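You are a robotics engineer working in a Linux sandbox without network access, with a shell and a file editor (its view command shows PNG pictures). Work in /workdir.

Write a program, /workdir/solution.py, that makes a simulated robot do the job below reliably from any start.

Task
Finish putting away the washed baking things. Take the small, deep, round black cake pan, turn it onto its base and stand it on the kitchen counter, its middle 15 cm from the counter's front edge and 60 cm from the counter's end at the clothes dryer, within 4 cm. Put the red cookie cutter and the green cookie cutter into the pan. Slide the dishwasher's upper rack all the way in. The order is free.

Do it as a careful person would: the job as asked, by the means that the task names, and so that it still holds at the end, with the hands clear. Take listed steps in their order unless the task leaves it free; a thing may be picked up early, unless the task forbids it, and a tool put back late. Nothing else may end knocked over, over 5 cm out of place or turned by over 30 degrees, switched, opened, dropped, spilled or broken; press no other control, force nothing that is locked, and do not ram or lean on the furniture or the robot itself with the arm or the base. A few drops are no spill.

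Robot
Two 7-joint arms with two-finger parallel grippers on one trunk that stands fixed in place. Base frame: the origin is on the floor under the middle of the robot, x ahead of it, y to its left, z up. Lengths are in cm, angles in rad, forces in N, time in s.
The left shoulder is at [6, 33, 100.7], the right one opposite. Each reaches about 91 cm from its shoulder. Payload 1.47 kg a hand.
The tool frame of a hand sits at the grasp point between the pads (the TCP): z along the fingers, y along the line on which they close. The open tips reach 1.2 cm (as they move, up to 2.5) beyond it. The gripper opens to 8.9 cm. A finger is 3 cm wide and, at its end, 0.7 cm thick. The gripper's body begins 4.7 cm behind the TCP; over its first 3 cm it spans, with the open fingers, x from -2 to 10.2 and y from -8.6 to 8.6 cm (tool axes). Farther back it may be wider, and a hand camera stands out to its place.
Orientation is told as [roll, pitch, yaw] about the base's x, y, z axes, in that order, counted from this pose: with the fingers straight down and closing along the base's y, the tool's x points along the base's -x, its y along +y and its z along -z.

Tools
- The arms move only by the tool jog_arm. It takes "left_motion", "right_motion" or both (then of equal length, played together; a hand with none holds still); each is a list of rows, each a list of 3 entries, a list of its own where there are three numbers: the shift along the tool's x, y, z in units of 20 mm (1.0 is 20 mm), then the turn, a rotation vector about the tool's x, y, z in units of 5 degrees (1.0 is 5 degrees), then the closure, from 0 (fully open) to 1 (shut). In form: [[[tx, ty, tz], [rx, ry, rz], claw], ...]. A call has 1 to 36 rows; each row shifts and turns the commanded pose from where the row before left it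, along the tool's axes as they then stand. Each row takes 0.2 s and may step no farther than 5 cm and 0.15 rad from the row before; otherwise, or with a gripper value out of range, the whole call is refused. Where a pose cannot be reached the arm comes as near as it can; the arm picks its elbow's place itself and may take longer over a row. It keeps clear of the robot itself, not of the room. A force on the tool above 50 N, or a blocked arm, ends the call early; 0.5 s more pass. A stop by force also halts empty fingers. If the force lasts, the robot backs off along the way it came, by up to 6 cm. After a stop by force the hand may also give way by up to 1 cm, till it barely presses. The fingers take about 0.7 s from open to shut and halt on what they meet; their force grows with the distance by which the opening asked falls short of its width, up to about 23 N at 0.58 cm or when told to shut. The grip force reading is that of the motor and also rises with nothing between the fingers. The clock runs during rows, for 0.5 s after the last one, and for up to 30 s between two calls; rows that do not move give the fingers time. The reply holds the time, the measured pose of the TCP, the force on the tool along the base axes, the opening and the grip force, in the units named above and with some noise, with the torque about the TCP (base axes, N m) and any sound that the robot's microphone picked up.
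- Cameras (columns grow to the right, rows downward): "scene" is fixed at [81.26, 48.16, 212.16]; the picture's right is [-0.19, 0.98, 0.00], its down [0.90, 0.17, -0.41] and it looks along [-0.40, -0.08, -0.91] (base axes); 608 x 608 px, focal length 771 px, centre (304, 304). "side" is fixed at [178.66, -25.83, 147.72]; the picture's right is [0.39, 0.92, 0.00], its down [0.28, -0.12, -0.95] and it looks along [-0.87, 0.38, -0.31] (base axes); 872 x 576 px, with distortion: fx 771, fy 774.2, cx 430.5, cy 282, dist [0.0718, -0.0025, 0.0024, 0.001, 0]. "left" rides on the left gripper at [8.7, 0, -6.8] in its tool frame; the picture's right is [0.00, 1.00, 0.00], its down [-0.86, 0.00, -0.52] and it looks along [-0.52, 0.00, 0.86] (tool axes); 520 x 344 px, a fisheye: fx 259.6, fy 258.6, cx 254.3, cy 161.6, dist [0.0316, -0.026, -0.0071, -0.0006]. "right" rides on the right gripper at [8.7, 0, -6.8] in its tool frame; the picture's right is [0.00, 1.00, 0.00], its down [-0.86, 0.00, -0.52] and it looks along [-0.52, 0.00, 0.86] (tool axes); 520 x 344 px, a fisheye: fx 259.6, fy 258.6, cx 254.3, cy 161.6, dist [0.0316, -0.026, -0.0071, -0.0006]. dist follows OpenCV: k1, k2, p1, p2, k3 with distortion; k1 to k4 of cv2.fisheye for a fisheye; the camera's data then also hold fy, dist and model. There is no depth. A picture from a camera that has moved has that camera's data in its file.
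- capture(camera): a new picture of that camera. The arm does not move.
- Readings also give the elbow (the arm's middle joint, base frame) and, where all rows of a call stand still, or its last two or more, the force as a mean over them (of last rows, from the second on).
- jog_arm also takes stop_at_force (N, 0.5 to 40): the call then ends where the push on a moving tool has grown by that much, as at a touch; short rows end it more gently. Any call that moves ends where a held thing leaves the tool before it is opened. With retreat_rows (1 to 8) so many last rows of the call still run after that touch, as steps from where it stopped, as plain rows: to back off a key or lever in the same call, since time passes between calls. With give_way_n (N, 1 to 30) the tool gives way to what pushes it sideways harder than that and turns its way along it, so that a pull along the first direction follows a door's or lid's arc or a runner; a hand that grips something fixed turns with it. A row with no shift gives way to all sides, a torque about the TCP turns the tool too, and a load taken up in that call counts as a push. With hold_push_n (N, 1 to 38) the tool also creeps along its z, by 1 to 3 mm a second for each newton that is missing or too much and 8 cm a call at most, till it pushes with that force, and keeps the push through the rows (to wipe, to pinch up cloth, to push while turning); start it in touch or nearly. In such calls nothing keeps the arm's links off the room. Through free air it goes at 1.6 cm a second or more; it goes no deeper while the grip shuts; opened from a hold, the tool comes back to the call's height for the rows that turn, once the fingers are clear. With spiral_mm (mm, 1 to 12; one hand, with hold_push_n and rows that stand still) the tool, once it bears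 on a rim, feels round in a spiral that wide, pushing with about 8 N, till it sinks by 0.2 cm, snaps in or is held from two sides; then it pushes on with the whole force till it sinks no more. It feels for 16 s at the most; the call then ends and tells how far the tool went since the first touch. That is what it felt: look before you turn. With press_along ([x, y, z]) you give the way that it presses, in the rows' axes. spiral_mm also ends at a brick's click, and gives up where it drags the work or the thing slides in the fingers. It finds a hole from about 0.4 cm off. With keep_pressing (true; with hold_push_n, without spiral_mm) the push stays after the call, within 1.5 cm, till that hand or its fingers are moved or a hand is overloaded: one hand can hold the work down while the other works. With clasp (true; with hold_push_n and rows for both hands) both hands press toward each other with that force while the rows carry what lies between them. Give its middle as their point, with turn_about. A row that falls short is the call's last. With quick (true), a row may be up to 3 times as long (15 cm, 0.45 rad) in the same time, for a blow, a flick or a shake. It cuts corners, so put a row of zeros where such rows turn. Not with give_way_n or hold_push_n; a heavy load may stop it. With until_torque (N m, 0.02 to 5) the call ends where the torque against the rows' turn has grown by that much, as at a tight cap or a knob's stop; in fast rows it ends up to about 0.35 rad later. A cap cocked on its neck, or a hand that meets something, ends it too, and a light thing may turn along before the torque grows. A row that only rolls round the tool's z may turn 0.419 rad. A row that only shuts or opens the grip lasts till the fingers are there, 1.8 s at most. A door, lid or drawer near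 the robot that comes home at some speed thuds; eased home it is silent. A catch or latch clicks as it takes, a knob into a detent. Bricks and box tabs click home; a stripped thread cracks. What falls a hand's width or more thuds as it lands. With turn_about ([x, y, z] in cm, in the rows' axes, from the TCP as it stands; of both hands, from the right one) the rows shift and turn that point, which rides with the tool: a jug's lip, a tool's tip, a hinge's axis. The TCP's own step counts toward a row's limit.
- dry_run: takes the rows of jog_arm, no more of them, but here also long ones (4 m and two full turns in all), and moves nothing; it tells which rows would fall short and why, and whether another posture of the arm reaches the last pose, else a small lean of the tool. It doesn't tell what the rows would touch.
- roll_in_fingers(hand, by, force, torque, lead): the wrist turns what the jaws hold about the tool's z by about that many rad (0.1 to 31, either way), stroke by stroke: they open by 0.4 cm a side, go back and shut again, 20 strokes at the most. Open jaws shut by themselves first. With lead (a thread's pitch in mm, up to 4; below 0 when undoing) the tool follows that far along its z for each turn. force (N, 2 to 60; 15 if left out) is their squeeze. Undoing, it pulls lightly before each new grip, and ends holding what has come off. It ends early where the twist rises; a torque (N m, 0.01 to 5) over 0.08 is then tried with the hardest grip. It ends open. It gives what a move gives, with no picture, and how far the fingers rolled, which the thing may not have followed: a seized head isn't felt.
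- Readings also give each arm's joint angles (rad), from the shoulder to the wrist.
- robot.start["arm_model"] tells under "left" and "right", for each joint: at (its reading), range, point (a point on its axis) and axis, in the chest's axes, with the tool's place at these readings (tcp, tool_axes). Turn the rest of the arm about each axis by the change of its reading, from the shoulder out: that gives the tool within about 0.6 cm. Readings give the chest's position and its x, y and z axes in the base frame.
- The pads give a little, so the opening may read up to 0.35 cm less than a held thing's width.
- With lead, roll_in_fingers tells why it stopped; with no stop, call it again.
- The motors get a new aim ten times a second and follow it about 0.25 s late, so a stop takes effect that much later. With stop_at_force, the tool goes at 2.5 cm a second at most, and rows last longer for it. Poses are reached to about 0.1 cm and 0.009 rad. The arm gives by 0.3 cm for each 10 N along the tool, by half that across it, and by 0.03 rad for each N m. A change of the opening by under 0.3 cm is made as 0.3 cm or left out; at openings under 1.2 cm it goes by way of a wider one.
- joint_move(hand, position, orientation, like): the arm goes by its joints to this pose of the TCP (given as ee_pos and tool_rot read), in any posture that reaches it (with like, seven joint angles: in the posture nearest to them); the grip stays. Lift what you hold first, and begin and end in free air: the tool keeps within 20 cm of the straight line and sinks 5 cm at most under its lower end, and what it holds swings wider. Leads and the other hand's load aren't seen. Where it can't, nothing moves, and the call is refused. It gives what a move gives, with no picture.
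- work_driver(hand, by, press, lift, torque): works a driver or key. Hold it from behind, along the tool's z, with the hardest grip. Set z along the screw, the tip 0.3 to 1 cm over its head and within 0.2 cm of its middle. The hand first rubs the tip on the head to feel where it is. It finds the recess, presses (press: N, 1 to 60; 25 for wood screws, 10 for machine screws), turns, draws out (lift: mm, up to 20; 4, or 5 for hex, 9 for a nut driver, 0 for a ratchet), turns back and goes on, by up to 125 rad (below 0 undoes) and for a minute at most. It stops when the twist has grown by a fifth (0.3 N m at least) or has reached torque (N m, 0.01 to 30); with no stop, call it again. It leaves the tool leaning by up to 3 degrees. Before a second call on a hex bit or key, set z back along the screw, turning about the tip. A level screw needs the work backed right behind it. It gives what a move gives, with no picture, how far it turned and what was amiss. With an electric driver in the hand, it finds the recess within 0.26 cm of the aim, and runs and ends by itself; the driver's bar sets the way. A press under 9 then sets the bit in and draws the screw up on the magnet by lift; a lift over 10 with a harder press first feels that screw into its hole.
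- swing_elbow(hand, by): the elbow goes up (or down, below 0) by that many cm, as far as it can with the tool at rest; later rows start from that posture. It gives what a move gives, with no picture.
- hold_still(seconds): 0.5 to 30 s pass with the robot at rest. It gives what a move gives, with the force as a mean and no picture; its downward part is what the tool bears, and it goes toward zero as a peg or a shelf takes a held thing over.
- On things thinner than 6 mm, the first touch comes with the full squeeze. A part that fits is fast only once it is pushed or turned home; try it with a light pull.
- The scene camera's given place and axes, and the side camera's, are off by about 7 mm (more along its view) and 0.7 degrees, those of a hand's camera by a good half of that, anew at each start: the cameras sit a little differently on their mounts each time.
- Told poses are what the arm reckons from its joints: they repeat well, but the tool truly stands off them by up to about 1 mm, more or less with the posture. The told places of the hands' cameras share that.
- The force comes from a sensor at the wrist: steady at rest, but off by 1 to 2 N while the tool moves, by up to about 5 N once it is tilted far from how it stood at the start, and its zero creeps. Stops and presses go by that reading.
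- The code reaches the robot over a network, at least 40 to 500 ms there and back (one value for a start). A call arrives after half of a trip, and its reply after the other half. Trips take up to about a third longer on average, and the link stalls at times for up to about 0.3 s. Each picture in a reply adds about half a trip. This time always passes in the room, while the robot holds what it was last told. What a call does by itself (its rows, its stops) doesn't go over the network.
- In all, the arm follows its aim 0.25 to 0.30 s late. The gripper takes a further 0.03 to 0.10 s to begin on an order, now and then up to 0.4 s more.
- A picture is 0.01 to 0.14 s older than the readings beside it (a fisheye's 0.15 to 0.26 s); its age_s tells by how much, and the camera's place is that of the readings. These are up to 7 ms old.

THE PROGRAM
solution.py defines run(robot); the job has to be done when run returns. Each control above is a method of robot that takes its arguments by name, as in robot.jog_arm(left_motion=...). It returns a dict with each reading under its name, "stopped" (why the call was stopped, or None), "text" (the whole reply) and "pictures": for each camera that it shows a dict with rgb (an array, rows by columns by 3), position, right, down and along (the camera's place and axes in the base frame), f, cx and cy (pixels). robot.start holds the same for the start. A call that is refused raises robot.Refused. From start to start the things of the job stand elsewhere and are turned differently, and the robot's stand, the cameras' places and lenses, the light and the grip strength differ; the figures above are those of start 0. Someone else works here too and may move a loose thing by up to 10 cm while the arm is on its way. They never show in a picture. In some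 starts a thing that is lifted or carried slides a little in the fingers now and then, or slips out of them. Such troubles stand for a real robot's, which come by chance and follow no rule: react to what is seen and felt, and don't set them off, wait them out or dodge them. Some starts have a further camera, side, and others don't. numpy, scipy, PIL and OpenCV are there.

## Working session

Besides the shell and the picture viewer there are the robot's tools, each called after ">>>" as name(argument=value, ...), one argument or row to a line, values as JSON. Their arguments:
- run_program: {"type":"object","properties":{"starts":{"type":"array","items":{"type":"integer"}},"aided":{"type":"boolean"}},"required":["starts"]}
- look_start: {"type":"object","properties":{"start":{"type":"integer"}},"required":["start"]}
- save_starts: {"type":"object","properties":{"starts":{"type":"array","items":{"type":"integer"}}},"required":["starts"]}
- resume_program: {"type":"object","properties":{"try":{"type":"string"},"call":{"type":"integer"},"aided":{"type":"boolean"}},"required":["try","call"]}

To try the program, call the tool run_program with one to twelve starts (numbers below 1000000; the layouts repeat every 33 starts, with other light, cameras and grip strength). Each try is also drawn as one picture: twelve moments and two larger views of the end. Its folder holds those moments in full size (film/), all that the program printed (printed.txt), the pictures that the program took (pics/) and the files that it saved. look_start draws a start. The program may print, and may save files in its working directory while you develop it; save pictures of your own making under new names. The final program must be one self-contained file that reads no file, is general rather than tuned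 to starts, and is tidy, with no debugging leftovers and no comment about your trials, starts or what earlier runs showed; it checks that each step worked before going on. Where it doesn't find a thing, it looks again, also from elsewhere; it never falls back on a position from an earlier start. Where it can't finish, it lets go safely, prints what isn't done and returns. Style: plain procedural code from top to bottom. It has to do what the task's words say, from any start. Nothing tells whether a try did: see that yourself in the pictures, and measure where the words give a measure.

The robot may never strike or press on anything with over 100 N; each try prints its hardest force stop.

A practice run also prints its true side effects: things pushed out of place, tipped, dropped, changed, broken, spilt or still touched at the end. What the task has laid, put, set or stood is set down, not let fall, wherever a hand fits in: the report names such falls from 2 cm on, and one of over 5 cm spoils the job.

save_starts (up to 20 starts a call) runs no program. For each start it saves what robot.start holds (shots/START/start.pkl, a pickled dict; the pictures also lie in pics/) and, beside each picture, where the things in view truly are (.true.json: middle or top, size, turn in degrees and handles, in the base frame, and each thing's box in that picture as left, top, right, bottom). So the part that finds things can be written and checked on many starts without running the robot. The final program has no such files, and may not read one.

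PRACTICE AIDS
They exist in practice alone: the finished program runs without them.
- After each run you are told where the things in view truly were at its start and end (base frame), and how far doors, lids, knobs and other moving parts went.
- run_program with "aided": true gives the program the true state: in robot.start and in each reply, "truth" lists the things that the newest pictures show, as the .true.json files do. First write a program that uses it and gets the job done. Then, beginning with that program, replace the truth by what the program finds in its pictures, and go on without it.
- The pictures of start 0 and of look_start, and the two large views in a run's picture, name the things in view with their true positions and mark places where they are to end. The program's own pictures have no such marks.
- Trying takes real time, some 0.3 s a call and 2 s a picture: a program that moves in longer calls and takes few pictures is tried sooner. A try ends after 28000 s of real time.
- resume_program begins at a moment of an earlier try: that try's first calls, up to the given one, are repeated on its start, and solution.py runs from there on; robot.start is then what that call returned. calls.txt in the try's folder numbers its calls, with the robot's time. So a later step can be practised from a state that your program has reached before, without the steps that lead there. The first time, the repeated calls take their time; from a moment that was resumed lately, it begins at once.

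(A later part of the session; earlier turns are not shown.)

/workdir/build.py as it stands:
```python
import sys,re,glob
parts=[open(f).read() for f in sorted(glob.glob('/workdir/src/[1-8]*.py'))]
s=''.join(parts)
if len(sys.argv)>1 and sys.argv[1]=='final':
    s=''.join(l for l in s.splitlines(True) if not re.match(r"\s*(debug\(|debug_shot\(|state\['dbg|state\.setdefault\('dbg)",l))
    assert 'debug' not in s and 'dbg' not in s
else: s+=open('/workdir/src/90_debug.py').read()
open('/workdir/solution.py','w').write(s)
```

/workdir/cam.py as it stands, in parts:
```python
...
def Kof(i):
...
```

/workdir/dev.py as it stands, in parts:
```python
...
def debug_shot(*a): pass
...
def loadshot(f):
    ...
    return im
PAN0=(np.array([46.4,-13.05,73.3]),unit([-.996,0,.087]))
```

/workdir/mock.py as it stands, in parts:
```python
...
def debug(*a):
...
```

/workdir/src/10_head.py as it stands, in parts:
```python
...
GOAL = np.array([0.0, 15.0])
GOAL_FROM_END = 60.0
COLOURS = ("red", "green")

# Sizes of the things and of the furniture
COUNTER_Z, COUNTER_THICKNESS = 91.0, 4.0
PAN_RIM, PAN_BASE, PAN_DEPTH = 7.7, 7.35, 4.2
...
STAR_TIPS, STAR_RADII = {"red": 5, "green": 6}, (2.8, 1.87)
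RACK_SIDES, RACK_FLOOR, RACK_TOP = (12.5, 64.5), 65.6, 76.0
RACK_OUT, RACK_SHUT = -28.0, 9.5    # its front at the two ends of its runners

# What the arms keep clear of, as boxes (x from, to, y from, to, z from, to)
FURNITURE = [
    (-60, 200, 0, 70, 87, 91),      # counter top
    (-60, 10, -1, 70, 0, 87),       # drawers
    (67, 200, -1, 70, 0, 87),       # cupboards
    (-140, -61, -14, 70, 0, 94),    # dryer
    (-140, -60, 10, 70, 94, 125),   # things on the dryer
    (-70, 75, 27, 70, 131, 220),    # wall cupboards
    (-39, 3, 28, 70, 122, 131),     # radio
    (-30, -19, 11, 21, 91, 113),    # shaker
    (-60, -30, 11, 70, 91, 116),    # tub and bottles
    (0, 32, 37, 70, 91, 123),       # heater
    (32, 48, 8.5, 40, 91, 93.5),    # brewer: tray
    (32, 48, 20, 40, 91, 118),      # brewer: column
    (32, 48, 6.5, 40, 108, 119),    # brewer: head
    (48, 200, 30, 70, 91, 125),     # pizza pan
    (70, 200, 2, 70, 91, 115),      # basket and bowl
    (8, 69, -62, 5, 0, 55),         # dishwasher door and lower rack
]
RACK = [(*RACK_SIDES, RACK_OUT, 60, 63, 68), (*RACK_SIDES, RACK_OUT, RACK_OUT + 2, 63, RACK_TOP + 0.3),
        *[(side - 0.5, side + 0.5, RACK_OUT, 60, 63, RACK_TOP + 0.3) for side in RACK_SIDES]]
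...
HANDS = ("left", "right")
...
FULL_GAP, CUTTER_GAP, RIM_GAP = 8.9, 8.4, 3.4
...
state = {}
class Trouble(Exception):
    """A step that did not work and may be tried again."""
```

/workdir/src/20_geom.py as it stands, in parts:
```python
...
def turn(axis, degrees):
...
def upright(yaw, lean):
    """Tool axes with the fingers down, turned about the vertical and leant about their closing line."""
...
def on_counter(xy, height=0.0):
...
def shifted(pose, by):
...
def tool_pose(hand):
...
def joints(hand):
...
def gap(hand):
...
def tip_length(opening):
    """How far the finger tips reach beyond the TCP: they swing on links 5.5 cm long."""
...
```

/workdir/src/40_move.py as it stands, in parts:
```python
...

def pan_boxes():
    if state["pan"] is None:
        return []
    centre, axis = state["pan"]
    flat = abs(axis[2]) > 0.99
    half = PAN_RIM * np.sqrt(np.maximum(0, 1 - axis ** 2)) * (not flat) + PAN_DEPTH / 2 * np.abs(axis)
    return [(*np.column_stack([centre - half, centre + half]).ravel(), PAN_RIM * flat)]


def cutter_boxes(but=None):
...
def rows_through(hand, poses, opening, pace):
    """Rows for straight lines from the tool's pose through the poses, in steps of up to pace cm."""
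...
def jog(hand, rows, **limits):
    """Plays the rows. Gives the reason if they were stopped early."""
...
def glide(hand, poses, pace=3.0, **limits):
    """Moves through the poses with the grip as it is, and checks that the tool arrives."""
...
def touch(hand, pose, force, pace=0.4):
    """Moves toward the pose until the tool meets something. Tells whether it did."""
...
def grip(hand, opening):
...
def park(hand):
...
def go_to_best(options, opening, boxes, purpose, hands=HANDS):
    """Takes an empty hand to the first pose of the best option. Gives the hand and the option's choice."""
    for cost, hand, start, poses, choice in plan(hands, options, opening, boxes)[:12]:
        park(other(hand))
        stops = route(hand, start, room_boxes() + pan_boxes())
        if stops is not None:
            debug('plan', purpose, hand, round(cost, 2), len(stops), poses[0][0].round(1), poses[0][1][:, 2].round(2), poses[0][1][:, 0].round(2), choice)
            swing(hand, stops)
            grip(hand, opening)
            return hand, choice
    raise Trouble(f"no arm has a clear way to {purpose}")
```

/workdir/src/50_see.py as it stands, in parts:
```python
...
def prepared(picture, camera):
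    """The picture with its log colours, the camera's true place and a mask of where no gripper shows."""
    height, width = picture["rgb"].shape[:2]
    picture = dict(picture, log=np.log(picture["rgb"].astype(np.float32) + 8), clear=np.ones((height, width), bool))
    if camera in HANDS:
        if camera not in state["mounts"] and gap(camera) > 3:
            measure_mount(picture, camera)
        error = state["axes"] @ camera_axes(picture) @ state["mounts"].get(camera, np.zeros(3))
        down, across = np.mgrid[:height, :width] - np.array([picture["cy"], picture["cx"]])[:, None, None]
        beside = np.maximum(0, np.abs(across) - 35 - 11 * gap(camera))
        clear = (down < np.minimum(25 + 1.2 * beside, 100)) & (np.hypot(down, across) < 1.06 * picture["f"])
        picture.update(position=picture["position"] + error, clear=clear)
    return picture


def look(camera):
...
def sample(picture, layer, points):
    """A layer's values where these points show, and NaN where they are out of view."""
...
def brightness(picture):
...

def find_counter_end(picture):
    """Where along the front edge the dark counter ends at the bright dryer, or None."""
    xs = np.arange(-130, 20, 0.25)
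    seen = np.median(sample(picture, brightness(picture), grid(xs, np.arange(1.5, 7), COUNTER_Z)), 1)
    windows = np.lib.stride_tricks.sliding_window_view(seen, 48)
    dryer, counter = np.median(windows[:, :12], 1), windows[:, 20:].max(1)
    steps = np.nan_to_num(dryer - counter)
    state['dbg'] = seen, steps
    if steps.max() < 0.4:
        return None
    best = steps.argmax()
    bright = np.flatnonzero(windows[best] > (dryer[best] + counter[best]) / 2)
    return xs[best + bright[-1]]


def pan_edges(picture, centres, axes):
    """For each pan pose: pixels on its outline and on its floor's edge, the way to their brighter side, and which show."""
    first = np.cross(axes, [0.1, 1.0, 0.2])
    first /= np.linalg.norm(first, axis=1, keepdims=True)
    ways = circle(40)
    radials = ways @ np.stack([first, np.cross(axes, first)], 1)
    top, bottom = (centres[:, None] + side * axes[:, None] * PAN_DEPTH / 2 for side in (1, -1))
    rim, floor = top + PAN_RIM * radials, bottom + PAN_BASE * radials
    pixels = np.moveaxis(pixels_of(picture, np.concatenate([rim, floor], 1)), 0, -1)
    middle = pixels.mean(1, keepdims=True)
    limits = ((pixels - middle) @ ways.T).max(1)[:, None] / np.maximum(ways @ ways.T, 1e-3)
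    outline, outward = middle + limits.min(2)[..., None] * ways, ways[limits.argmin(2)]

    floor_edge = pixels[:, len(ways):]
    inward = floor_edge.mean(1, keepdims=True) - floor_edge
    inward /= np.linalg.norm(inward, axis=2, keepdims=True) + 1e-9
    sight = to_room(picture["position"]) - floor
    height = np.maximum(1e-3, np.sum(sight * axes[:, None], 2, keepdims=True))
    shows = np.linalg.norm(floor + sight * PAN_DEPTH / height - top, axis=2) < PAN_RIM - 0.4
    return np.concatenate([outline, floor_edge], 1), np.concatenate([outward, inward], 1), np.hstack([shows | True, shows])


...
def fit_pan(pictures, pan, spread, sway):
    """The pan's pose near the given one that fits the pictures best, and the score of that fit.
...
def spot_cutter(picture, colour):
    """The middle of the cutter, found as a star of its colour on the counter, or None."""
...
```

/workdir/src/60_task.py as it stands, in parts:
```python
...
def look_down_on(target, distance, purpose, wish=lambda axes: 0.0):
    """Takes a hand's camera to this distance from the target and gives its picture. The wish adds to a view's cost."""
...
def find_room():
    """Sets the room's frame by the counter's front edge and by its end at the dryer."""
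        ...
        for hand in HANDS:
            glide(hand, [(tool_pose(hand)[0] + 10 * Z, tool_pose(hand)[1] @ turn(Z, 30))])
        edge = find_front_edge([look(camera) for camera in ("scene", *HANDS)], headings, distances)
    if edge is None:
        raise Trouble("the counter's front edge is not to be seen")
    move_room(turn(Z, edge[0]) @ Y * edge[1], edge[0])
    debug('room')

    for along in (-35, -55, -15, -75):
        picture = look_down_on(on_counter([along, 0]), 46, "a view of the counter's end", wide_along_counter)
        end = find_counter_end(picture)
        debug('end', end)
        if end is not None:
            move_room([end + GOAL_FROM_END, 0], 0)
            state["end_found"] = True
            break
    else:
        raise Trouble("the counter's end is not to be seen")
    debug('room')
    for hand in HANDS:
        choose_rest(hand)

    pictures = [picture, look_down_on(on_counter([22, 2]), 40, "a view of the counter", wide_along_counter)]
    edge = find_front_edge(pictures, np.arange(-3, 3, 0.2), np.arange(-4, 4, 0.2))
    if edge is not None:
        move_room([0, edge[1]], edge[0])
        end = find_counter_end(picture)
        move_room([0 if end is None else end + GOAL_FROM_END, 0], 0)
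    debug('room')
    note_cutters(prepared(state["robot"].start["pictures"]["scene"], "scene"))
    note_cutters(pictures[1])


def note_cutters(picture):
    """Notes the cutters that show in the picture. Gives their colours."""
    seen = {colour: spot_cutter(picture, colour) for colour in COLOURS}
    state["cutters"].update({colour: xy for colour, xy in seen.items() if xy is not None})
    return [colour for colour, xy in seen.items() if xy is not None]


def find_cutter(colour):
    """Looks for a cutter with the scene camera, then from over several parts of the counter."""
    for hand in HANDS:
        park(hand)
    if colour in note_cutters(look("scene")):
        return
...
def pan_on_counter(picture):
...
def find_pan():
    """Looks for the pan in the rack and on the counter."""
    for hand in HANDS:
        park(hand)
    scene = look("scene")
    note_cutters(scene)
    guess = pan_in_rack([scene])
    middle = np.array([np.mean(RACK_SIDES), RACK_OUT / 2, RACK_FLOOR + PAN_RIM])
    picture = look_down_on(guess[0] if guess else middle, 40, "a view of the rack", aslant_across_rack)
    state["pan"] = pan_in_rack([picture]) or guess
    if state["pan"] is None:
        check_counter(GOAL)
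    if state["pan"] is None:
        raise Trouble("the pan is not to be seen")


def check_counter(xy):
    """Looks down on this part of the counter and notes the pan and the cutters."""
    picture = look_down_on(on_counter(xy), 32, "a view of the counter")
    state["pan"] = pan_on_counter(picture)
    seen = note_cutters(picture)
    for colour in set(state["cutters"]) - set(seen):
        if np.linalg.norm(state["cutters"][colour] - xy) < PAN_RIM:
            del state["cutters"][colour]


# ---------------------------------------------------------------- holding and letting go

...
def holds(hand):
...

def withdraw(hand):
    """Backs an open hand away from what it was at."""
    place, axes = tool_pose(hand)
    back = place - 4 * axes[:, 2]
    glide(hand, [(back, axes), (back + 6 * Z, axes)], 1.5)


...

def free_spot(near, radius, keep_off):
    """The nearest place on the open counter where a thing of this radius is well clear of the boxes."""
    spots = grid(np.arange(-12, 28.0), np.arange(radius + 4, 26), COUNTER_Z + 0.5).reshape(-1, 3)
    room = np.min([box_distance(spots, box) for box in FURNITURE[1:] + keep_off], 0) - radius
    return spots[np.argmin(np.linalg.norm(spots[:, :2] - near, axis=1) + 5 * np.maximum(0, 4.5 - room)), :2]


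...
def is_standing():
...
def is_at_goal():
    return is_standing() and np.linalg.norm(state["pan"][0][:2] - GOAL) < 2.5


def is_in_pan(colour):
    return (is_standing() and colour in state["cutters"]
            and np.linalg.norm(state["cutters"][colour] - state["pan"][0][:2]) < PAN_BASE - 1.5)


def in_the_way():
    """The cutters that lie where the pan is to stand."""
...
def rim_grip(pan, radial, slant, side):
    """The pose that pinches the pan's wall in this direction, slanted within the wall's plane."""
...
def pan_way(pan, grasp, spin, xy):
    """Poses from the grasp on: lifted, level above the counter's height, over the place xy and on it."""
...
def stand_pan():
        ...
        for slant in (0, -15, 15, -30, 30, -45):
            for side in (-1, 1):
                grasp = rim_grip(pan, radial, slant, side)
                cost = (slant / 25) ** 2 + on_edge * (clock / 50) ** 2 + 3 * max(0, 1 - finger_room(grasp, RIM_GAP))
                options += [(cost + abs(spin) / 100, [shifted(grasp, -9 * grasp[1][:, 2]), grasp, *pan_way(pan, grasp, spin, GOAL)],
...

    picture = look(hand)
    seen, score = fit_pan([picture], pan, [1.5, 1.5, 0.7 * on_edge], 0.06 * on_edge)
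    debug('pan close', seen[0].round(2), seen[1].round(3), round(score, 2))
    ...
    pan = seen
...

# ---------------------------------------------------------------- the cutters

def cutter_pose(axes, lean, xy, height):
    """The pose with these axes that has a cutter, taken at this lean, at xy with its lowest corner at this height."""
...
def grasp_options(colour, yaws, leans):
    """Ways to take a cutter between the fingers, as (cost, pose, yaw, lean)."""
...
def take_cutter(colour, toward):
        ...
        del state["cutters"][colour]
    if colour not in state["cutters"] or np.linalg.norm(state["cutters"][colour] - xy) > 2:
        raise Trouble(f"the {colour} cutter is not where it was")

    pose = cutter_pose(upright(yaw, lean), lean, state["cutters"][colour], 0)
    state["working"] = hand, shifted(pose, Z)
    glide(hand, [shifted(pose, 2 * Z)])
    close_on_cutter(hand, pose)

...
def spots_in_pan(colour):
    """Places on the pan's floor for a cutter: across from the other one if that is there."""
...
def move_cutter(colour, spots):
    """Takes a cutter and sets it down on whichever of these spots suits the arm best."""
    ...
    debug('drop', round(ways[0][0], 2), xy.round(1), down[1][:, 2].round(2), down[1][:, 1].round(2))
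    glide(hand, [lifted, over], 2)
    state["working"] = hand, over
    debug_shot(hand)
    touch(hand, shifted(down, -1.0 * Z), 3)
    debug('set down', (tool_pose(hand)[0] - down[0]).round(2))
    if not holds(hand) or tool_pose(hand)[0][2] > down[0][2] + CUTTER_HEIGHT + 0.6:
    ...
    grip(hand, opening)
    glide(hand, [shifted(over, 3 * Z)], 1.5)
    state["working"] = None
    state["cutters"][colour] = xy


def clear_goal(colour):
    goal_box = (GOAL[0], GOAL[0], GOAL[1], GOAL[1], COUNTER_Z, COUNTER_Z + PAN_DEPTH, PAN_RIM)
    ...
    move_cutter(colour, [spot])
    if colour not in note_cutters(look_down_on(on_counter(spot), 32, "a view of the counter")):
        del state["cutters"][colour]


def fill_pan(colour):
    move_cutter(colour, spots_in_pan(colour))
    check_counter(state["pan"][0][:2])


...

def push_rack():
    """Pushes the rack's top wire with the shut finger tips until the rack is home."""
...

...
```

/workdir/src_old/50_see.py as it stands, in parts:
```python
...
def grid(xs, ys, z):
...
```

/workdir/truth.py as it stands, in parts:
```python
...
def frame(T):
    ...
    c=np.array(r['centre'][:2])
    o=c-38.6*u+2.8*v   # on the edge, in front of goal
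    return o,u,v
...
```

```bash
cd /workdir && for i in 4 7; do echo == $i; grep -A40 'plan the rack' runs/008_start$i/printed.txt | grep '^jog' | cut -c1-260; done; tail -30 runs/008_start7/calls.txt | cut -c1-200
```

```text
== 4
jog right 2 {} t=161.7 p=[ 38.68 -34.49  76.48] F=[ 0.4 -1.5  0.7] M=[-0.07  0.01  0.06] w=0.0 g=22.0 stop= 
jog right 17 {'stop_at_force': 25} t=165.8 p=[ 38.52 -27.15  76.37] F=[ -1.2 -16.4   7.3] M=[0.02 0.06 0.19] w=0.0 g=21.7 stop= 
jog right 14 {'stop_at_force': 25} t=169.2 p=[ 38.47 -20.52  76.37] F=[ -1.7 -15.9   5.2] M=[-0.02  0.08  0.17] w=0.0 g=22.2 stop= 
jog right 17 {'stop_at_force': 25} t=173.2 p=[ 38.39 -12.41  76.36] F=[ -2.1 -16.6   3.4] M=[-0.03  0.06  0.21] w=0.0 g=22.5 stop= 
jog right 17 {'stop_at_force': 25} t=177.2 p=[38.35 -4.43 76.34] F=[ -5.  -16.4   1.7] M=[-0.1   0.06  0.21] w=0.0 g=22.4 stop= 
jog right 13 {'stop_at_force': 25} t=180.3 p=[38.3   1.81 76.33] F=[ -6.6 -16.3  -0.5] M=[-0.13  0.06  0.32] w=0.0 g=22.2 stop= 
jog right 4 {'stop_at_force': 25} t=181.7 p=[38.43  3.6  76.4 ] F=[ -6.8 -15.7  -0.3] M=[-0.13  0.06  0.3 ] w=0.0 g=22.0 stop= 
jog right 3 {'stop_at_force': 25} t=182.9 p=[38.56  4.58 76.48] F=[ -7.  -16.3  -0.3] M=[-0.11  0.06  0.33] w=0.0 g=21.5 stop= 
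jog right 3 {'stop_at_force': 25} t=184.1 p=[38.57  5.63 76.46] F=[ -6.2 -16.8  -0.1] M=[-0.16  0.1   0.31] w=0.0 g=22.0 stop= 
jog right 2 {'stop_at_force': 25} t=185.1 p=[38.58  6.11 76.48] F=[ -9.4 -31.4   6.2] M=[-0.09  0.03  0.45] w=0.0 g=21.9 stop= heard: thud
jog right 4 {'stop_at_force': 25} t=186.3 p=[38.75  6.12 76.57] F=[-0.3 -8.8  4.9] M=[-0.02  0.01  0.12] w=0.0 g=22.1 stop=stopped in row 4 (right hand): the force on the tool passed its limit  stops so far: 1, the hardest at 61 N | stopped in row 4 (right han
jog right 6 {} t=188.2 p=[ 38.29 -10.87  76.31] F=[ 0.7 -1.8  0.4] M=[-0.01  0.03  0.1 ] w=0.0 g=22.2 stop= stops so far: 1, the hardest at 61 N
== 7
jog right 2 {} t=159.9 p=[ 45.71 -33.96  77.38] F=[ 1.2 -0.3  0.3] M=[-0.02  0.04  0.14] w=0.0 g=18.9 stop= 
jog right 28 {'stop_at_force': 25} t=166.5 p=[ 46.52 -27.02  76.58] F=[ -2.3 -13.6   8.3] M=[0.11 0.02 0.27] w=0.0 g=16.9 stop= 
jog right 14 {'stop_at_force': 25} t=169.9 p=[ 46.55 -20.38  76.47] F=[ -0.9 -13.6   8.8] M=[0.16 0.06 0.28] w=0.0 g=17.4 stop= 
jog right 16 {'stop_at_force': 25} t=173.8 p=[ 46.56 -12.34  76.35] F=[ -0.6 -13.6   8.5] M=[0.17 0.05 0.26] w=0.0 g=16.7 stop= 
jog right 16 {'stop_at_force': 25} t=177.7 p=[46.59 -4.43 76.32] F=[ -0.  -13.6   8.6] M=[0.14 0.09 0.29] w=0.0 g=17.0 stop= 
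jog right 13 {'stop_at_force': 25} t=181.0 p=[46.56  1.57 76.35] F=[  0.8 -13.5   7.2] M=[0.14 0.05 0.21] w=0.0 g=17.2 stop= 
jog right 5 {'stop_at_force': 25} t=182.7 p=[46.59  3.61 76.32] F=[  2.  -13.7   5.7] M=[0.1  0.02 0.22] w=0.0 g=17.1 stop= 
jog right 3 {'stop_at_force': 25} t=184.0 p=[46.59  4.53 76.33] F=[  2.9 -13.5   4.2] M=[0.03 0.01 0.22] w=0.0 g=16.7 stop= 
jog right 3 {'stop_at_force': 25} t=185.2 p=[46.59  5.55 76.32] F=[  4.2 -13.6   2.2] M=[ 0.01 -0.02  0.14] w=0.0 g=17.2 stop= 
jog right 3 {'stop_at_force': 25} t=186.5 p=[46.57  5.88 76.32] F=[  2.3 -26.5   6.7] M=[0.06 0.13 0.16] w=0.0 g=16.8 stop= heard: thud
jog right 4 {'stop_at_force': 25} t=188.0 p=[46.52  5.84 76.31] F=[-0.4 -5.8  3.8] M=[0.07 0.05 0.27] w=0.0 g=17.1 stop=stopped in row 4 (right hand): the force on the tool passed its limit  stops so far: 1, the hardest at 57 N | stopped in row 4 (right hand):
jog right 6 {} t=190.1 p=[ 46.56 -10.76  76.43] F=[ 1.9 -0.4  0.2] M=[-0.01  0.05  0.25] w=0.0 g=18.6 stop= stops so far: 1, the hardest at 57 N
73 140.2 s jog_arm
74 141.5 s jog_arm
75 143.2 s jog_arm
76 145.2 s joint_move
77 146.7 s joint_move
78 148.3 s joint_move
79 149.6 s jog_arm
80 149.7 s capture
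81 152.8 s joint_move
82 154.8 s joint_move
83 156.4 s joint_move
84 158.0 s joint_move
85 159.9 s jog_arm
86 160.1 s capture
87 166.5 s jog_arm
88 169.9 s jog_arm
89 173.8 s jog_arm
90 177.7 s jog_arm
91 181.0 s jog_arm
92 182.7 s jog_arm
93 184.0 s jog_arm
94 185.2 s jog_arm
95 186.5 s jog_arm
96 188.0 s jog_arm
97 188.2 s capture
98 190.1 s jog_arm
99 190.3 s capture
100 192.0 s joint_move
101 193.7 s joint_move
102 195.3 s joint_move
```

```bash
cd /workdir && grep -B2 -A12 'plan the rack' runs/008_start7/printed.txt | cut -c1-330; grep -h '^swing' runs/008*/printed.txt | python3 -c "
import sys,re
for l in sys.stdin:
    m=re.findall(r'\[([^\]]*)\]',l)
    e=max(abs(float(x)) for x in m[1].split())
    if e>0.06: print(l[:230].rstrip())
"; cat mock.py
```

```text
cutter red 0.43 25.1 [ 0.2 12.6] 
cutter green 0.39 28.7 [-0. 20.] 
plan the rack right 2.47 3 [ 46.5 -34.4  76.4] [ 0.    0.98 -0.17] [ 0.   -0.17 -0.98] ((array([ 46.5       , -34.38900966,  76.42124686]), array([[ 0.        , -1.        ,  0.        ],
       [-0.17364818,  0.        ,  0.98480775],
       [-0.98480775,  0.        , -0.17364818]])), (array([46.5       ,  7.11099034, 76.42124686]), array([[ 0.        , -1.        ,  0.        ],
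       [-0.17364818,  0.        ,  0.98480775],
       [-0.98480775,  0.        , -0.17364818]]))) cpu=33
swing right [-0.12  0.19 -0.07  1.38  0.47  1.68 -0.81] [-0.02  0.    0.03  0.   -0.   -0.    0.  ] t=152.8 p=[ 17.52   2.27 113.31] F=[-0.2  0.   0.3] M=[-0.   -0.06  0.  ] w=8.35 g=0.1 stop= 
swing right [-0.35 -0.06 -0.18  1.75  0.74  1.86 -0.73] [ 0.01 -0.   -0.01  0.   -0.   -0.01 -0.  ] t=154.8 p=[ 23.48  -8.91 115.06] F=[-0.2  0.2  0. ] M=[-0.02 -0.03  0.01] w=8.35 g=0.0 stop= 
swing right [-0.88 -0.04 -0.37  2.23  1.07  1.86 -0.47] [ 0.2  -0.   -0.2   0.   -0.   -0.01  0.  ] t=156.4 p=[ 40.87 -18.25 106.88] F=[0.6 0.1 0.1] M=[ 0.02 -0.    0.03] w=8.35 g=0.0 stop= 
swing right [-1.03  0.58 -0.73  2.63  1.42  1.67 -0.65] [-0.02  0.    0.02 -0.   -0.   -0.   -0.01] t=158.0 p=[ 45.74 -33.95  77.41] F=[ 1.4 -0.1  0.4] M=[-0.06  0.05  0.16] w=8.35 g=0.0 stop= 
jog right 2 {} t=159.9 p=[ 45.71 -33.96  77.38] F=[ 1.2 -0.3  0.3] M=[-0.02  0.04  0.14] w=0.0 g=18.9 stop= 
shot 16 right [('cake ', [0.4, 15.6, 93.1], 0, 174.0), ('cooki', [0.3, 12.2, 92.0], 0, 90.0), ('cooki', [0.0, 19.5, 92.0], 0, 8.0)]
jog right 28 {'stop_at_force': 25} t=166.5 p=[ 46.52 -27.02  76.58] F=[ -2.3 -13.6   8.3] M=[0.11 0.02 0.27] w=0.0 g=16.9 stop= 
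jog right 14 {'stop_at_force': 25} t=169.9 p=[ 46.55 -20.38  76.47] F=[ -0.9 -13.6   8.8] M=[0.16 0.06 0.28] w=0.0 g=17.4 stop= 
swing left [ 0.28  0.   -0.22  1.28 -0.19  1.81  1.42] [ 0.2  0.  -0.2 -0.  -0.  -0.   0. ] t=35.1 p=[  2.74  11.65 123.56] F=[0.1 0.  0.1] M=[-0.    0.03 -0.01] w=8.39 g=0.1 stop=
swing left [ 0.11 -0.05  0.51  1.81 -1.06  1.41  1.19] [-0.06  0.01  0.07 -0.01 -0.    0.01  0.  ] t=65.9 p=[ 16.97   5.77 118.14] F=[ 0.6  0.1 -0.1] M=[0.06 0.11 0.05] w=8.39 g=0.0 stop=
swing right [ 1.2  -0.33 -0.48  1.63 -0.14  1.65 -1.86] [-0.09  0.01  0.06  0.    0.03 -0.   -0.02] t=16.7 p=[ 22.66 -29.05 121.82] F=[ 0.3 -0.4  0.1] M=[0.06 0.06 0.01] w=8.88 g=0.0 stop=
swing right [ 0.65 -0.29 -0.45  1.78 -0.08  1.24  0.53] [ 0.07 -0.01 -0.05 -0.   -0.02  0.    0.02] t=24.8 p=[ 43.44 -30.61 120.08] F=[ 0.2 -0.8  0.1] M=[0.11 0.03 0.03] w=8.4 g=0.1 stop=
swing left [-0.62 -0.02  0.81  1.59 -0.28  1.54  1.5 ] [ 0.19  0.   -0.19 -0.   -0.01  0.    0.  ] t=79.0 p=[  3.23   9.46 113.91] F=[-0.2  0.4 -0.2] M=[-0.02 -0.04 -0.01] w=8.4 g=0.1 stop=
swing left [-0.61 -0.01  0.81  1.59 -0.29  1.54  1.51] [ 0.13  0.   -0.13 -0.   -0.01  0.    0.  ] t=146.7 p=[  3.3    9.43 113.9 ] F=[-0.6  0.5 -0.1] M=[-0.05 -0.06 -0.02] w=5.84 g=0.0 stop=
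swing left [ 0.4  -0.08  0.02  1.46 -0.01  1.61 -1.16] [ 0.1  -0.   -0.09  0.01 -0.01 -0.01  0.01] t=5.5 p=[-14.54  -5.49 120.97] F=[0.3 0.1 0. ] M=[-0.01  0.04  0.01] w=8.88 g=0.1 stop=
swing right [-0.22  0.    0.32  1.95 -0.04  0.93  0.13] [ 0.06 -0.   -0.07  0.    0.01 -0.   -0.01] t=84.7 p=[ 14.84   4.4  102.47] F=[0.  0.1 0. ] M=[-0.01  0.    0.  ] w=8.35 g=0.1 stop=
swing right [-0.88 -0.04 -0.37  2.23  1.07  1.86 -0.47] [ 0.2  -0.   -0.2   0.   -0.   -0.01  0.  ] t=156.4 p=[ 40.87 -18.25 106.88] F=[0.6 0.1 0.1] M=[ 0.02 -0.    0.03] w=8.35 g=0.0 stop=
exec(open('/workdir/dev.py').read())
import traceback
LOG=[]
def debug(*a):
    if a[0] in('plan','drop','grip'): LOG.append(a)
class Mock:
    class Refused(Exception): pass
    def __init__(s,i,seed=0,moved=False):
        s.start,T=truth.load(i); s.o,s.K=Kof(i); s.r=dict(s.start,stopped=None); s.rng=np.random.default_rng(seed+i)
        s.cut={c:np.array(t['centre'],float) for c,t in zip(COLOURS,[t for t in T if t['name']=='cookie mold'])}
        if moved:
            for c in COLOURS:
                while True:
                    p=(s.cut[c]-s.o)@s.K+np.r_[s.rng.uniform(-10,10,2),0]
                    if p[1]>2.5 and min(box_distance(p,b) for b in FURNITURE[1:])>3.5 and all(np.linalg.norm(s.o+s.K@p-s.cut[d])>7.5 for d in COLOURS if d!=c): break
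                s.cut[c]=s.o+s.K@p
        s.pan=(s.o+s.K@PAN0[0],s.K@PAN0[1]); s.held={}; s.t=0; s.yaw={c:s.rng.uniform(0,90) for c in COLOURS}; s.least=99
    def setq(s,h,q):
        _,_,p,A=chain(h,q); s.r=dict(s.r); s.r[h+'_joint angles']=q[0].tolist(); s.r[h+'_ee_pos']=to_base(p[0]).tolist()
        B=state['axes']@A[0]; s.r[h+'_tool_rot']=Rotation.from_matrix(B@TOOL_DOWN).as_euler('xyz').tolist()
        if h in s.held:
            n,c,a=s.held[h]; P=to_base(p[0])+B@c
            if n=='pan': s.pan=(P,B@a)
            else: s.cut[n]=P
    def joint_move(s,hand,position,orientation,like):
        s.setq(hand,np.array([like])); s.t+=1.5; s.r['stopped']=None; return s.r
    def jog_arm(s,left_motion=None,right_motion=None,stop_at_force=None,**k):
        h='left' if left_motion else 'right'; q=joints(h); _,_,p,A=chain(h,q); p,A=p[0],A[0]; s.r=dict(s.r,stopped=None); s.t+=.7
        for sh,ro,cl in left_motion or right_motion:
            assert np.linalg.norm(sh)*2<=5 and np.radians(np.linalg.norm(ro)*5)<=.15
            p=p+A@np.array(sh)*2; A=A@Rotation.from_rotvec(np.radians(ro)*5).as_matrix(); q,_=solve(h,q,p[None],A[None],4); s.setq(h,q); s.t+=.2
            g=8.9*(1-cl); P=to_base(p); B=state['axes']@A
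            if h in s.held and g>0.1:
                n=s.held.pop(h)[0]
                if n=='pan': s.pan=(np.r_[s.pan[0][:2],93.1],Z)
                else: s.cut[n][2]=91.6
            if h not in s.held:
                if g<.1 and s.r[h+'_grip_width']>.1:
                    for n,c in s.cut.items():
                        if np.linalg.norm(c-P)<3.5:
                            s.held[h]=(n,(c-P)@B,None); a=abs((np.degrees(np.arctan2(B[1,1],B[0,1]))-s.yaw[n]+45)%90-45); g=4.8 if a<18 else 4.8*(np.cos(np.radians(a))+np.sin(np.radians(a)))
                    if h not in s.held and 6<np.linalg.norm(s.pan[0]-P)<9.5: s.held[h]=('pan',(s.pan[0]-P)@B,s.pan[1]@B); g=.5
                s.r[h+'_grip_width']=g
            elif stop_at_force:
                n=s.held[h][0]
                if (n=='pan' and 90<s.pan[0][2]<93.1) or (n!='pan' and s.cut[n][2]<91.8): s.r['stopped']='force'; break
            if stop_at_force and g<.1 and h not in s.held and ((P-s.o)@s.K)[1]>7.0 and P[2]<85: s.r['stopped']='force'; break
        return s.r
def look(c): return None
def prepared(*a): return None
def find_front_edge(p,h,d):
    R=state['robot']; ax=state['axes'].T@R.K; return np.degrees(np.arctan2(ax[1,0],ax[0,0])),to_room(R.o)@ax[:,1]
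def find_counter_end(p): return to_room(state['robot'].o)[0]-60
def spot_cutter(p,c): return to_room(state['robot'].cut[c])[:2]
def truepan(): R=state['robot']; return to_room(R.pan[0]),R.pan[1]@state['axes']
def pan_in_rack(p): return truepan() if truepan()[0][2]<85 else None
def pan_on_counter(p): return truepan() if truepan()[0][2]>85 else None
def fit_pan(*a): return truepan(),1.0
if __name__=='__main__':
  moved=sys.argv[1]=='m'; verbose=sys.argv[1]=='v'
  for i in [int(a) for a in sys.argv[2:]]:
    R=Mock(i,moved=moved); LOG.clear(); t=time.time(); c0={c:((p-R.o)@R.K)[:2].round(0).tolist() for c,p in R.cut.items()}
    print('==',i,((-R.o)@R.K)[:2].round(0),round(np.degrees(np.arctan2(R.K[1,1],R.K[0,1]))),c0)
    run(R)
    print('  ',' | '.join(f"{a[1].replace('a view of the','v').replace('the ','')} {a[2][0]} {a[3]}"+(f" {a[8][1:]}" if a[8] is not None and 'rack' not in a[1] else '') if a[0]=='plan' else f"{a[0]} {a[1]}" if a[0]=='drop' else f"grip {len(a[2])} {a[3]:.1f}" for a in LOG),f'sim {R.t:.0f} cpu {time.time()-t:.0f}',flush=True)
    if verbose:
        for a in LOG: print(*a)
```

```bash
cd /workdir && python3 - <<'EOF'
def sub(f,a,b,n=1):
    s=open(f).read(); assert s.count(a)>=1,(f,a); open(f,'w').write(s.replace(a,b))
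H='src/10_head.py'
s=open(H).read()
i,j=s.index('FURNITURE = ['),s.index('RACK = [')
s=s[:i]+'''FURNITURE = [
    (-60, 200, 0, 70, 87, 91),      # counter top
    (-60, 9, -1, 70, 0, 87),        # drawers
    (66, 200, -1, 70, 0, 87),       # cupboards
    (-140, -62, -14, 70, 0, 94),    # dryer
    (-140, -61, 10, 70, 94, 125),   # things on the dryer
    (-71, 74, 27, 70, 131, 220),    # wall cupboards
    (-40, 2, 28, 70, 122, 131),     # radio
    (-31, -20, 11, 21, 91, 113),    # shaker
    (-61, -31, 11, 70, 91, 116),    # tub and bottles
    (-1, 31, 37, 70, 91, 123),      # heater
    (31, 47, 8.5, 40, 91, 93.5),    # brewer: tray
    (31, 47, 20, 40, 91, 118),      # brewer: column
    (31, 47, 6.5, 40, 108, 119),    # brewer: head
    (47, 200, 30, 70, 91, 125),     # pizza pan
    (69, 200, 2, 70, 91, 115),      # basket and bowl
    (7, 68, -62, 5, 0, 55),         # dishwasher door and lower rack
]
'''+s[j:]
s=s.replace('(12.5, 64.5)','(11.6, 63.6)').replace('RACK_OUT, RACK_SHUT = -28.0, 9.5 ','RACK_OUT, RACK_SHUT = -28.0, 9.0 ')
s=s.replace('COLOURS = ("red", "green")\n','COLOURS = ("red", "green")\nMOST_STEPS, MOST_FAILURES = 45, 5\n')
open(H,'w').write(s)
sub('truth.py','c-38.6*u','c-37.7*u')
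sub('dev.py','[46.4,-13.05,73.3]','[45.5,-13.05,73.3]')

S='src/50_see.py'
s=open(S).read()
i,j=s.index('def find_counter_end'),s.index('def pan_edges')
s=s[:i]+'''def find_counter_end(picture):
    """Where the dark counter ends, or None. Beyond its end lie the dryer's shaded side and then its bright top."""
    xs = np.arange(-130, 20, 0.25)
    seen = np.median(sample(picture, brightness(picture), grid(xs, np.arange(1.5, 7), COUNTER_Z)), 1)
    windows = np.lib.stride_tricks.sliding_window_view(seen, 52)
    dryer, counter = np.median(windows[:, :12], 1), windows[:, 20:].max(1)
    steps = np.nan_to_num(dryer - counter)
    if steps.max() < 0.4:
        return None
    best = steps.argmax()
    top_edge = np.flatnonzero(windows[best] > (dryer[best] + counter[best]) / 2)[-1]
    ends = best + top_edge + np.arange(13, 27)
    state['dbg'] = xs[best + top_edge], (seen[ends - 2] - seen[ends + 2]).round(2)
    debug('end', *state['dbg'])
    return xs[ends[np.argmax(seen[ends - 2] - seen[ends + 2])]]


'''+s[j:]
open(S,'w').write(s)

M='src/40_move.py'
sub(M,'''def pan_boxes():
    if state["pan"] is None:
        return []
''','''def pan_boxes():
    """The pan or, while its place is unknown, the room that it may take up on the counter and in the rack."""
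    if state["pan"] is None:
        return [(-18, 31, 0, 37, COUNTER_Z, COUNTER_Z + PAN_DEPTH), (*RACK_SIDES, RACK_OUT, 0, 63, RACK_FLOOR + 2 * PAN_RIM)]
''')

T='src/60_task.py'
sub(T,'for along in (-35, -55, -15, -75):','for along in (-28, -48, -8, -68):')
sub(T,"        debug('end', end)\n","")
sub(T,'''    note_cutters(prepared(state["robot"].start["pictures"]["scene"], "scene"))
    note_cutters(pictures[1])


def note_cutters(picture):
    """Notes the cutters that show in the picture. Gives their colours."""
    seen = {colour: spot_cutter(picture, colour) for colour in COLOURS}
    state["cutters"].update({colour: xy for colour, xy in seen.items() if xy is not None})
    return [colour for colour, xy in seen.items() if xy is not None]
''','''    note_cutters(pictures[1])


def note_cutters(picture):
    """Notes the cutters that show and gives their colours. The far scene camera corrects no known place by a little."""
    slack = 0 if picture["camera"] in HANDS else 3.5
    seen = []
    for colour in COLOURS:
        xy = spot_cutter(picture, colour)
        if xy is not None:
            seen.append(colour)
            if np.linalg.norm(xy - state["cutters"].get(colour, np.inf)) > slack:
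                state["cutters"][colour] = xy
    return seen
''')
sub(S,'''    picture = dict(picture, log=np.log(picture["rgb"].astype(np.float32) + 8), clear=np.ones((height, width), bool))
''','''    picture = dict(picture, camera=camera, clear=np.ones((height, width), bool),
                   log=np.log(picture["rgb"].astype(np.float32) + 8))
''')
sub(T,'''    if state["pan"] is None:
        check_counter(GOAL)
''','''    if state["pan"] is None:
        state["to_check"] = GOAL
        check_counter()
''')
s=open(T).read()
i,j=s.index('def check_counter'),s.index('# ---------------------------------------------------------------- holding')
s=s[:i]+'''def check_counter():
    """Looks down on the part of the counter that was worked at, and notes the pan and the cutters."""
    xy = state["to_check"]
    picture = look_down_on(on_counter(xy), 32, "a view of the counter")
    state["to_check"] = None
    if state["pan"] is None or is_standing():
        state["pan"] = pan_on_counter(picture)
    seen = note_cutters(picture)
    for colour in set(state["cutters"]) - set(seen):
        if np.linalg.norm(state["cutters"][colour] - xy) < PAN_RIM:
            del state["cutters"][colour]


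'''+s[j:]
i,j=s.index('def withdraw'),s.index('def free_spot')
s=s[:i]+'''def begin_work(hand):
    """Notes the hand's pose as the start of its trail, which is the way back if the step fails."""
    state["working"], state["trail"] = hand, [tool_pose(hand)]


def carry(hand, poses, pace):
    """Moves a held thing through the poses and checks that it is still there."""
    for pose in poses:
        state["trail"].append(tool_pose(hand))
        glide(hand, [pose], pace)
    if not holds(hand):
        raise Trouble(f"the {hand} hand has lost its hold")


def let_go():
    """After a failed step: puts what the working hand still holds back where it was, and takes the hand away."""
    hand, state["working"] = state["working"], None
    if hand is None:
        return
    start, *carried_from = state["trail"]
    if state["opening"][hand] == 0:
        grip(hand, 0)
    if carried_from and not holds(hand):
        start = shifted(tool_pose(hand), 7 * Z)
    elif carried_from:
        jog(hand, rows_through(hand, carried_from[:0:-1], 0, 1.5))
        touch(hand, carried_from[0], 5)
    if holds(hand):
        grip(hand, min(gap(hand) + 1.8, FULL_GAP))
    jog(hand, rows_through(hand, [start], state["opening"][hand], 1.5))


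'''+s[j:]
s=s.replace('np.linalg.norm(state["pan"][0][:2] - GOAL) < 2.5','np.linalg.norm(state["pan"][0][:2] - GOAL) < 1.8')
s=s.replace('< PAN_BASE - 1.5)','< PAN_BASE - 0.5)')
i,j=s.index('    picture = look(hand)\n    seen, score = fit_pan'),s.index('# ---------------------------------------------------------------- the cutters')
s=s[:i]+'''    inside = [colour for colour in COLOURS if is_in_pan(colour)]
    state.update(pan=None, to_check=None if on_edge else pan[0][:2])
    seen, score = fit_pan([look(hand)], pan, [1.5, 1.5, 0.7 * on_edge], 0.06 * on_edge)
    debug('pan close', seen[0].round(2), seen[1].round(3), round(score, 2))
    if score < 0.45 or np.linalg.norm(seen[0] - pan[0]) > 3.5:
        raise Trouble("the pan is not where it was")
    pan = seen
    grasp = rim_grip(pan, radial, slant, side)
    begin_work(hand)
    glide(hand, [shifted(grasp, -5 * grasp[1][:, 2])])
    if touch(hand, grasp, 4) and np.linalg.norm(tool_pose(hand)[0] - grasp[0]) > 1.0:
        raise Trouble("the fingers met something on their way over the pan's wall")
    grip(hand, 0)
    if not 0.15 < gap(hand) < 1.2:
        raise Trouble("the fingers did not close on the pan's wall")
    for colour in inside:
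        del state["cutters"][colour]
    lifted, level, _, _ = pan_way(pan, grasp, spin, GOAL)
    carry(hand, [lifted], 1.2)
    debug_shot(hand)
    carry(hand, [level], 2)

    if on_edge:
        note_cutters(look("scene"))
    xy = free_spot(GOAL, PAN_RIM, cutter_boxes()) if in_the_way() else GOAL
    _, _, over, down = pan_way(pan, grasp, spin, xy)
    state["to_check"] = xy
    carry(hand, [over], 2)
    debug_shot(hand)
    state["trail"].append(over)
    if not touch(hand, shifted(down, -2.5 * Z), 4, 0.3):
        raise Trouble("the pan did not meet the counter")
    debug('set down', (tool_pose(hand)[0] - down[0]).round(2))
    grip(hand, 2.4)
    state.update(pan=(on_counter(xy, PAN_DEPTH / 2), Z), working=None)
    back = shifted(tool_pose(hand), -4 * down[1][:, 2])
    glide(hand, [back, shifted(back, 6 * Z)], 1.5)


'''+s[j:]
s=s.replace('''    if colour not in state["cutters"] or np.linalg.norm(state["cutters"][colour] - xy) > 2:
        raise Trouble(f"the {colour} cutter is not where it was")

    pose = cutter_pose(upright(yaw, lean), lean, state["cutters"][colour], 0)
    state["working"] = hand, shifted(pose, Z)
''','''    if (colour not in state["cutters"] or np.linalg.norm(state["cutters"][colour] - xy) > 3
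            or not grasp_options(colour, [yaw], [lean])):
        raise Trouble(f"the {colour} cutter is not where it was")

    pose = cutter_pose(upright(yaw, lean), lean, state["cutters"][colour], 0)
    begin_work(hand)
''')
s=s.replace('''    glide(hand, [lifted, over], 2)
    state["working"] = hand, over
    debug_shot(hand)
    touch(hand, shifted(down, -1.0 * Z), 3)
''','''    state["to_check"] = np.mean(spots, 0)
    carry(hand, [lifted, over], 2)
    debug_shot(hand)
    state["trail"].append(over)
    touch(hand, shifted(down, -1.0 * Z), 3)
''')
s=s.replace('''    glide(hand, [shifted(over, 3 * Z)], 1.5)
    state["working"] = None
    state["cutters"][colour] = xy
''','''    state["cutters"][colour] = xy
    glide(hand, [shifted(over, 3 * Z)], 1.5)
    state["working"] = None
''')
s=s.replace('''    if colour not in note_cutters(look_down_on(on_counter(spot), 32, "a view of the counter")):
        del state["cutters"][colour]
''','')
s=s.replace('''    move_cutter(colour, spots_in_pan(colour))
    check_counter(state["pan"][0][:2])
''','''    move_cutter(colour, spots_in_pan(colour))
''')
i=s.index('def push_rack')
s=s[:i]+'''def rack_pose(along, axes, y):
    """The pose that has the shut finger tips at the height of the rack's top wire."""
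    return np.array([along, y, RACK_TOP]) - tip_length(0) * axes[:, 2], axes


def push_rack():
    """Pushes the rack's top wire with the shut finger tips, and eases it home until its stop is felt."""
    options = []
    for along in np.linspace(RACK_SIDES[0] + 10, RACK_SIDES[1] - 10, 5):
        for yaw in (0, -20, 20):
            for roll in (0, -30, 30):
                axes = frame(turn(Z, yaw) @ turn(X, -10) @ Y, -Z) @ turn(Z, roll)
                cost = abs(yaw) / 15 + abs(roll) / 30 + abs(along - np.mean(RACK_SIDES)) / 20
                options.append((cost, [rack_pose(along, axes, y) for y in (RACK_OUT - 4, RACK_SHUT)], (along, axes)))
    hand, place = go_to_best(options, 0, FURNITURE + pan_boxes(), "the rack")
    state["to_check"] = state["pan"][0][:2]
    glide(hand, [rack_pose(*place, RACK_OUT - 4)], 1)
    begin_work(hand)
    if not touch(hand, rack_pose(*place, RACK_SHUT + 2), 3):
        raise Trouble("the fingers did not meet the rack")
    debug_shot(hand)
    near_home = rack_pose(*place, RACK_SHUT - 2.5)
    left = near_home[0][1] - tool_pose(hand)[0][1]
    if left > 3 and (touch(hand, shifted(near_home, (3 - left) * Y), 38) or touch(hand, near_home, 15, 0.5)):
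        raise Trouble("the rack met something on its way in")
    felt = touch(hand, rack_pose(*place, RACK_SHUT + 2.5), 10, 0.12)
    debug('rack', (tool_pose(hand)[0] + tip_length(0) * place[1][:, 2]).round(2))
    if not felt or tool_pose(hand)[0][1] < near_home[0][1] + 0.5:
        raise Trouble("the rack did not come home")
    state["rack_shut"] = True
    glide(hand, [rack_pose(*place, RACK_SHUT - 18)])
    state["working"] = None


# ---------------------------------------------------------------- the job

def not_done():
    parts = [] if is_at_goal() else ["the pan does not stand at its place"]
    parts += [f"the {colour} cutter is not in the pan" for colour in COLOURS if not is_in_pan(colour)]
    return parts + ([] if state["rack_shut"] else ["the upper rack is not in"])


def open_steps():
    """The steps that are left and can be taken now, in their order, each as a function with its arguments."""
    cutters = state["cutters"]
    steps = [(check_counter,)] if state["to_check"] is not None else []
    if state["pan"] is None:
        return steps + [(find_pan,)]
    steps += [(find_cutter, colour) for colour in COLOURS if colour not in cutters]
    if not is_at_goal():
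        steps += [(clear_goal, colour) for colour in in_the_way()] + [(stand_pan,)]
    if is_standing():
        nearest_first = sorted(cutters, key=lambda colour: np.linalg.norm(cutters[colour] - GOAL))
        steps += [(fill_pan, colour) for colour in nearest_first if not is_in_pan(colour)]
        steps += [] if state["rack_shut"] else [(push_rack,)]
    return steps


def run(robot):
    arms = {hand: {key: np.array(value, float) for key, value in robot.start["arm_model"][hand].items()} for hand in HANDS}
    state.update(robot=robot, reading=robot.start, arms=arms, origin=np.zeros(3), axes=np.eye(3), mounts={},
                 opening=dict.fromkeys(HANDS, FULL_GAP), end_found=False, rack_shut=False, pan=None, cutters={},
                 working=None, to_check=None)
    state["rest"] = {hand: joints(hand) for hand in HANDS}
    failed = []
    try:
        find_room()
        for _ in range(MOST_STEPS):
            steps = [step for step in open_steps() if failed.count(step) < MOST_FAILURES]
            if not steps:
                break
            action, *arguments = steps[0]
            try:
                action(*arguments)
            except Trouble as trouble:
                print("Trouble:", trouble)
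                failed.append(steps[0])
                let_go()
        for hand in HANDS:
            park(hand)
    except Trouble as trouble:
        print("Trouble:", trouble)
    print("Not done: " + "; ".join(not_done()) if not_done() else "Done.")


'''
open(T,'w').write(s)
sub(M,"poses[0][1][:, 0].round(2), choice)","poses[0][1][:, 0].round(2), None if 'rack' in purpose else choice)")
sub('mock.py','def look(c): return None','def look(c): return dict(camera=c)')
sub('mock.py',"            if stop_at_force and g<.1 and h not in s.held and ((P-s.o)@s.K)[1]>7.0 and P[2]<85: s.r['stopped']='force'; break","            v=((P-s.o)@s.K)[1]\n            if stop_at_force and g<.1 and h not in s.held and P[2]<79 and (v>7.0 or (stop_at_force<5 and v>-29)): s.r['stopped']='force'; break")
EOF
python3 - <<'EOF'
import sys; sys.path.insert(0,'/workdir')
from dev import *
for i in (1,4,7):
    pic,s=loadshot(f'runs/008_start{i}/shot_001.pkl')
    o,K=Kof(i); state.update(origin=o,axes=K)
    print(find_counter_end(pic),state['dbg'])
EOF
(OMP_NUM_THREADS=1 python3 mock.py n 0 2 10 & OMP_NUM_THREADS=1 python3 mock.py n 12 19 29; wait)
```

```text
-59.75 (np.float64(-64.75), array([ 0.07,  0.03, -0.01, -0.02,  0.07,  0.17,  0.23,  0.24,  0.15,
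        0.03, -0.  ,  0.03,  0.03,  0.04], dtype=float32))
-60.0 (np.float64(-64.5), array([-0.01, -0.02,  0.01,  0.13,  0.3 ,  0.4 ,  0.38,  0.25,  0.11,
        0.02,  0.02,  0.03,  0.02,  0.01], dtype=float32))
-60.5 (np.float64(-65.0), array([ 0.11,  0.09,  0.07,  0.13,  0.26,  0.32,  0.29,  0.23,  0.07,
        0.01,  0.  , -0.01,  0.  , -0.  ], dtype=float32))
== 0 [-18. -54.] 90 {'red': [12.0, 3.0], 'green': [25.0, 9.0]}
Done.
   v counter's end l 0.91 | v counter l 0.65 | v rack l 6.65 | pan l 2.21 (15, -1, 0) | v counter l 0.27 | red cutter l 1.14 (0,) | grip 1 4.8 | drop 2.47 | v counter l 0.11 | green cutter l 2.7 (-15,) | grip 4 4.8 | drop 3.31 | v counter l 0.12 | rack l 2.56 | v counter l 0.66 sim 191 cpu 32
== 12 [-23. -49.] 45 {'red': [21.0, 24.0], 'green': [8.0, 15.0]}
Done.
   v counter's end l 0.42 | v counter r 2.08 | v rack r 6.78 | green cutter l 2.02 (-15,) | grip 2 4.8 | drop 0.51 | v counter l 0.4 | pan r 2.98 (-30, -1, -30) | v counter l 0.55 | green cutter l 1.96 (15,) | grip 1 4.8 | drop 0.65 | v counter l 0.09 | red cutter l 4.01 (30,) | grip 4 4.8 | drop 3.89 | v counter l 0.29 | rack r 2.08 | v counter l 0.55 sim 240 cpu 35
== 19 [ -8. -59.] 45 {'red': [14.0, 4.0], 'green': [17.0, 20.0]}
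Done.
   v counter's end l 0.66 | v counter l 0.62 | v rack l 6.75 | pan l 1.96 (15, -1, 0) | v counter l 0.44 | red cutter l 1.23 (0,) | grip 2 4.8 | drop 2.3 | v counter l 0.28 | green cutter l 1.77 (15,) | grip 1 4.8 | drop 1.15 | v counter l 0.23 | rack l 2.7 | v counter l 0.55 sim 169 cpu 32
== 2 [-18. -54.] 45 {'red': [8.0, 18.0], 'green': [21.0, 8.0]}
Done.
   v counter's end l 0.71 | v counter r 2.03 | v rack r 6.83 | red cutter l 2.01 (-15,) | grip 3 4.8 | drop 2.42 | v counter l 0.44 | pan r 5.92 (-45, -1, -30) | v counter l 0.42 | red cutter l 1.91 (15,) | grip 4 4.8 | drop 0.65 | v counter l 0.15 | green cutter l 2.01 (-15,) | grip 1 4.8 | drop 1.31 | v counter l 0.21 | rack r 2.11 | v counter l 0.42 sim 261 cpu 39
== 29 [-18. -54.] 0 {'red': [18.0, 25.0], 'green': [34.0, 4.0]}
Done.
   v counter's end l 0.58 | v counter r 0.6 | v rack r 6.78 | pan r 0.71 (0, -1, 0) | v counter r 0.15 | red cutter r 1.69 (15,) | grip 2 4.8 | drop 3.74 | v counter r 0.18 | green cutter r 8.15 (-42,) | grip 2 4.8 | drop 12.37 | v counter r 0.35 | rack r 1.87 | v counter r 0.85 sim 186 cpu 20
== 10 [-13. -54.] 45 {'red': [13.0, 13.0], 'green': [35.0, 4.0]}
Done.
   v counter's end l 0.72 | v counter r 2.05 | v rack r 6.82 | pan l 3.59 (-30, 1, 0) | v counter l 0.42 | red cutter l 1.2 (0,) | grip 3 4.8 | drop 4.56 | v counter l 0.18 | green cutter l 7.2 (-42,) | grip 1 4.8 | drop 4.9 | v counter l 0.22 | rack r 2.18 | v counter l 0.37 sim 194 cpu 18
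```

```bash
cd /workdir && python3 build.py
```

```text
(no output)
```

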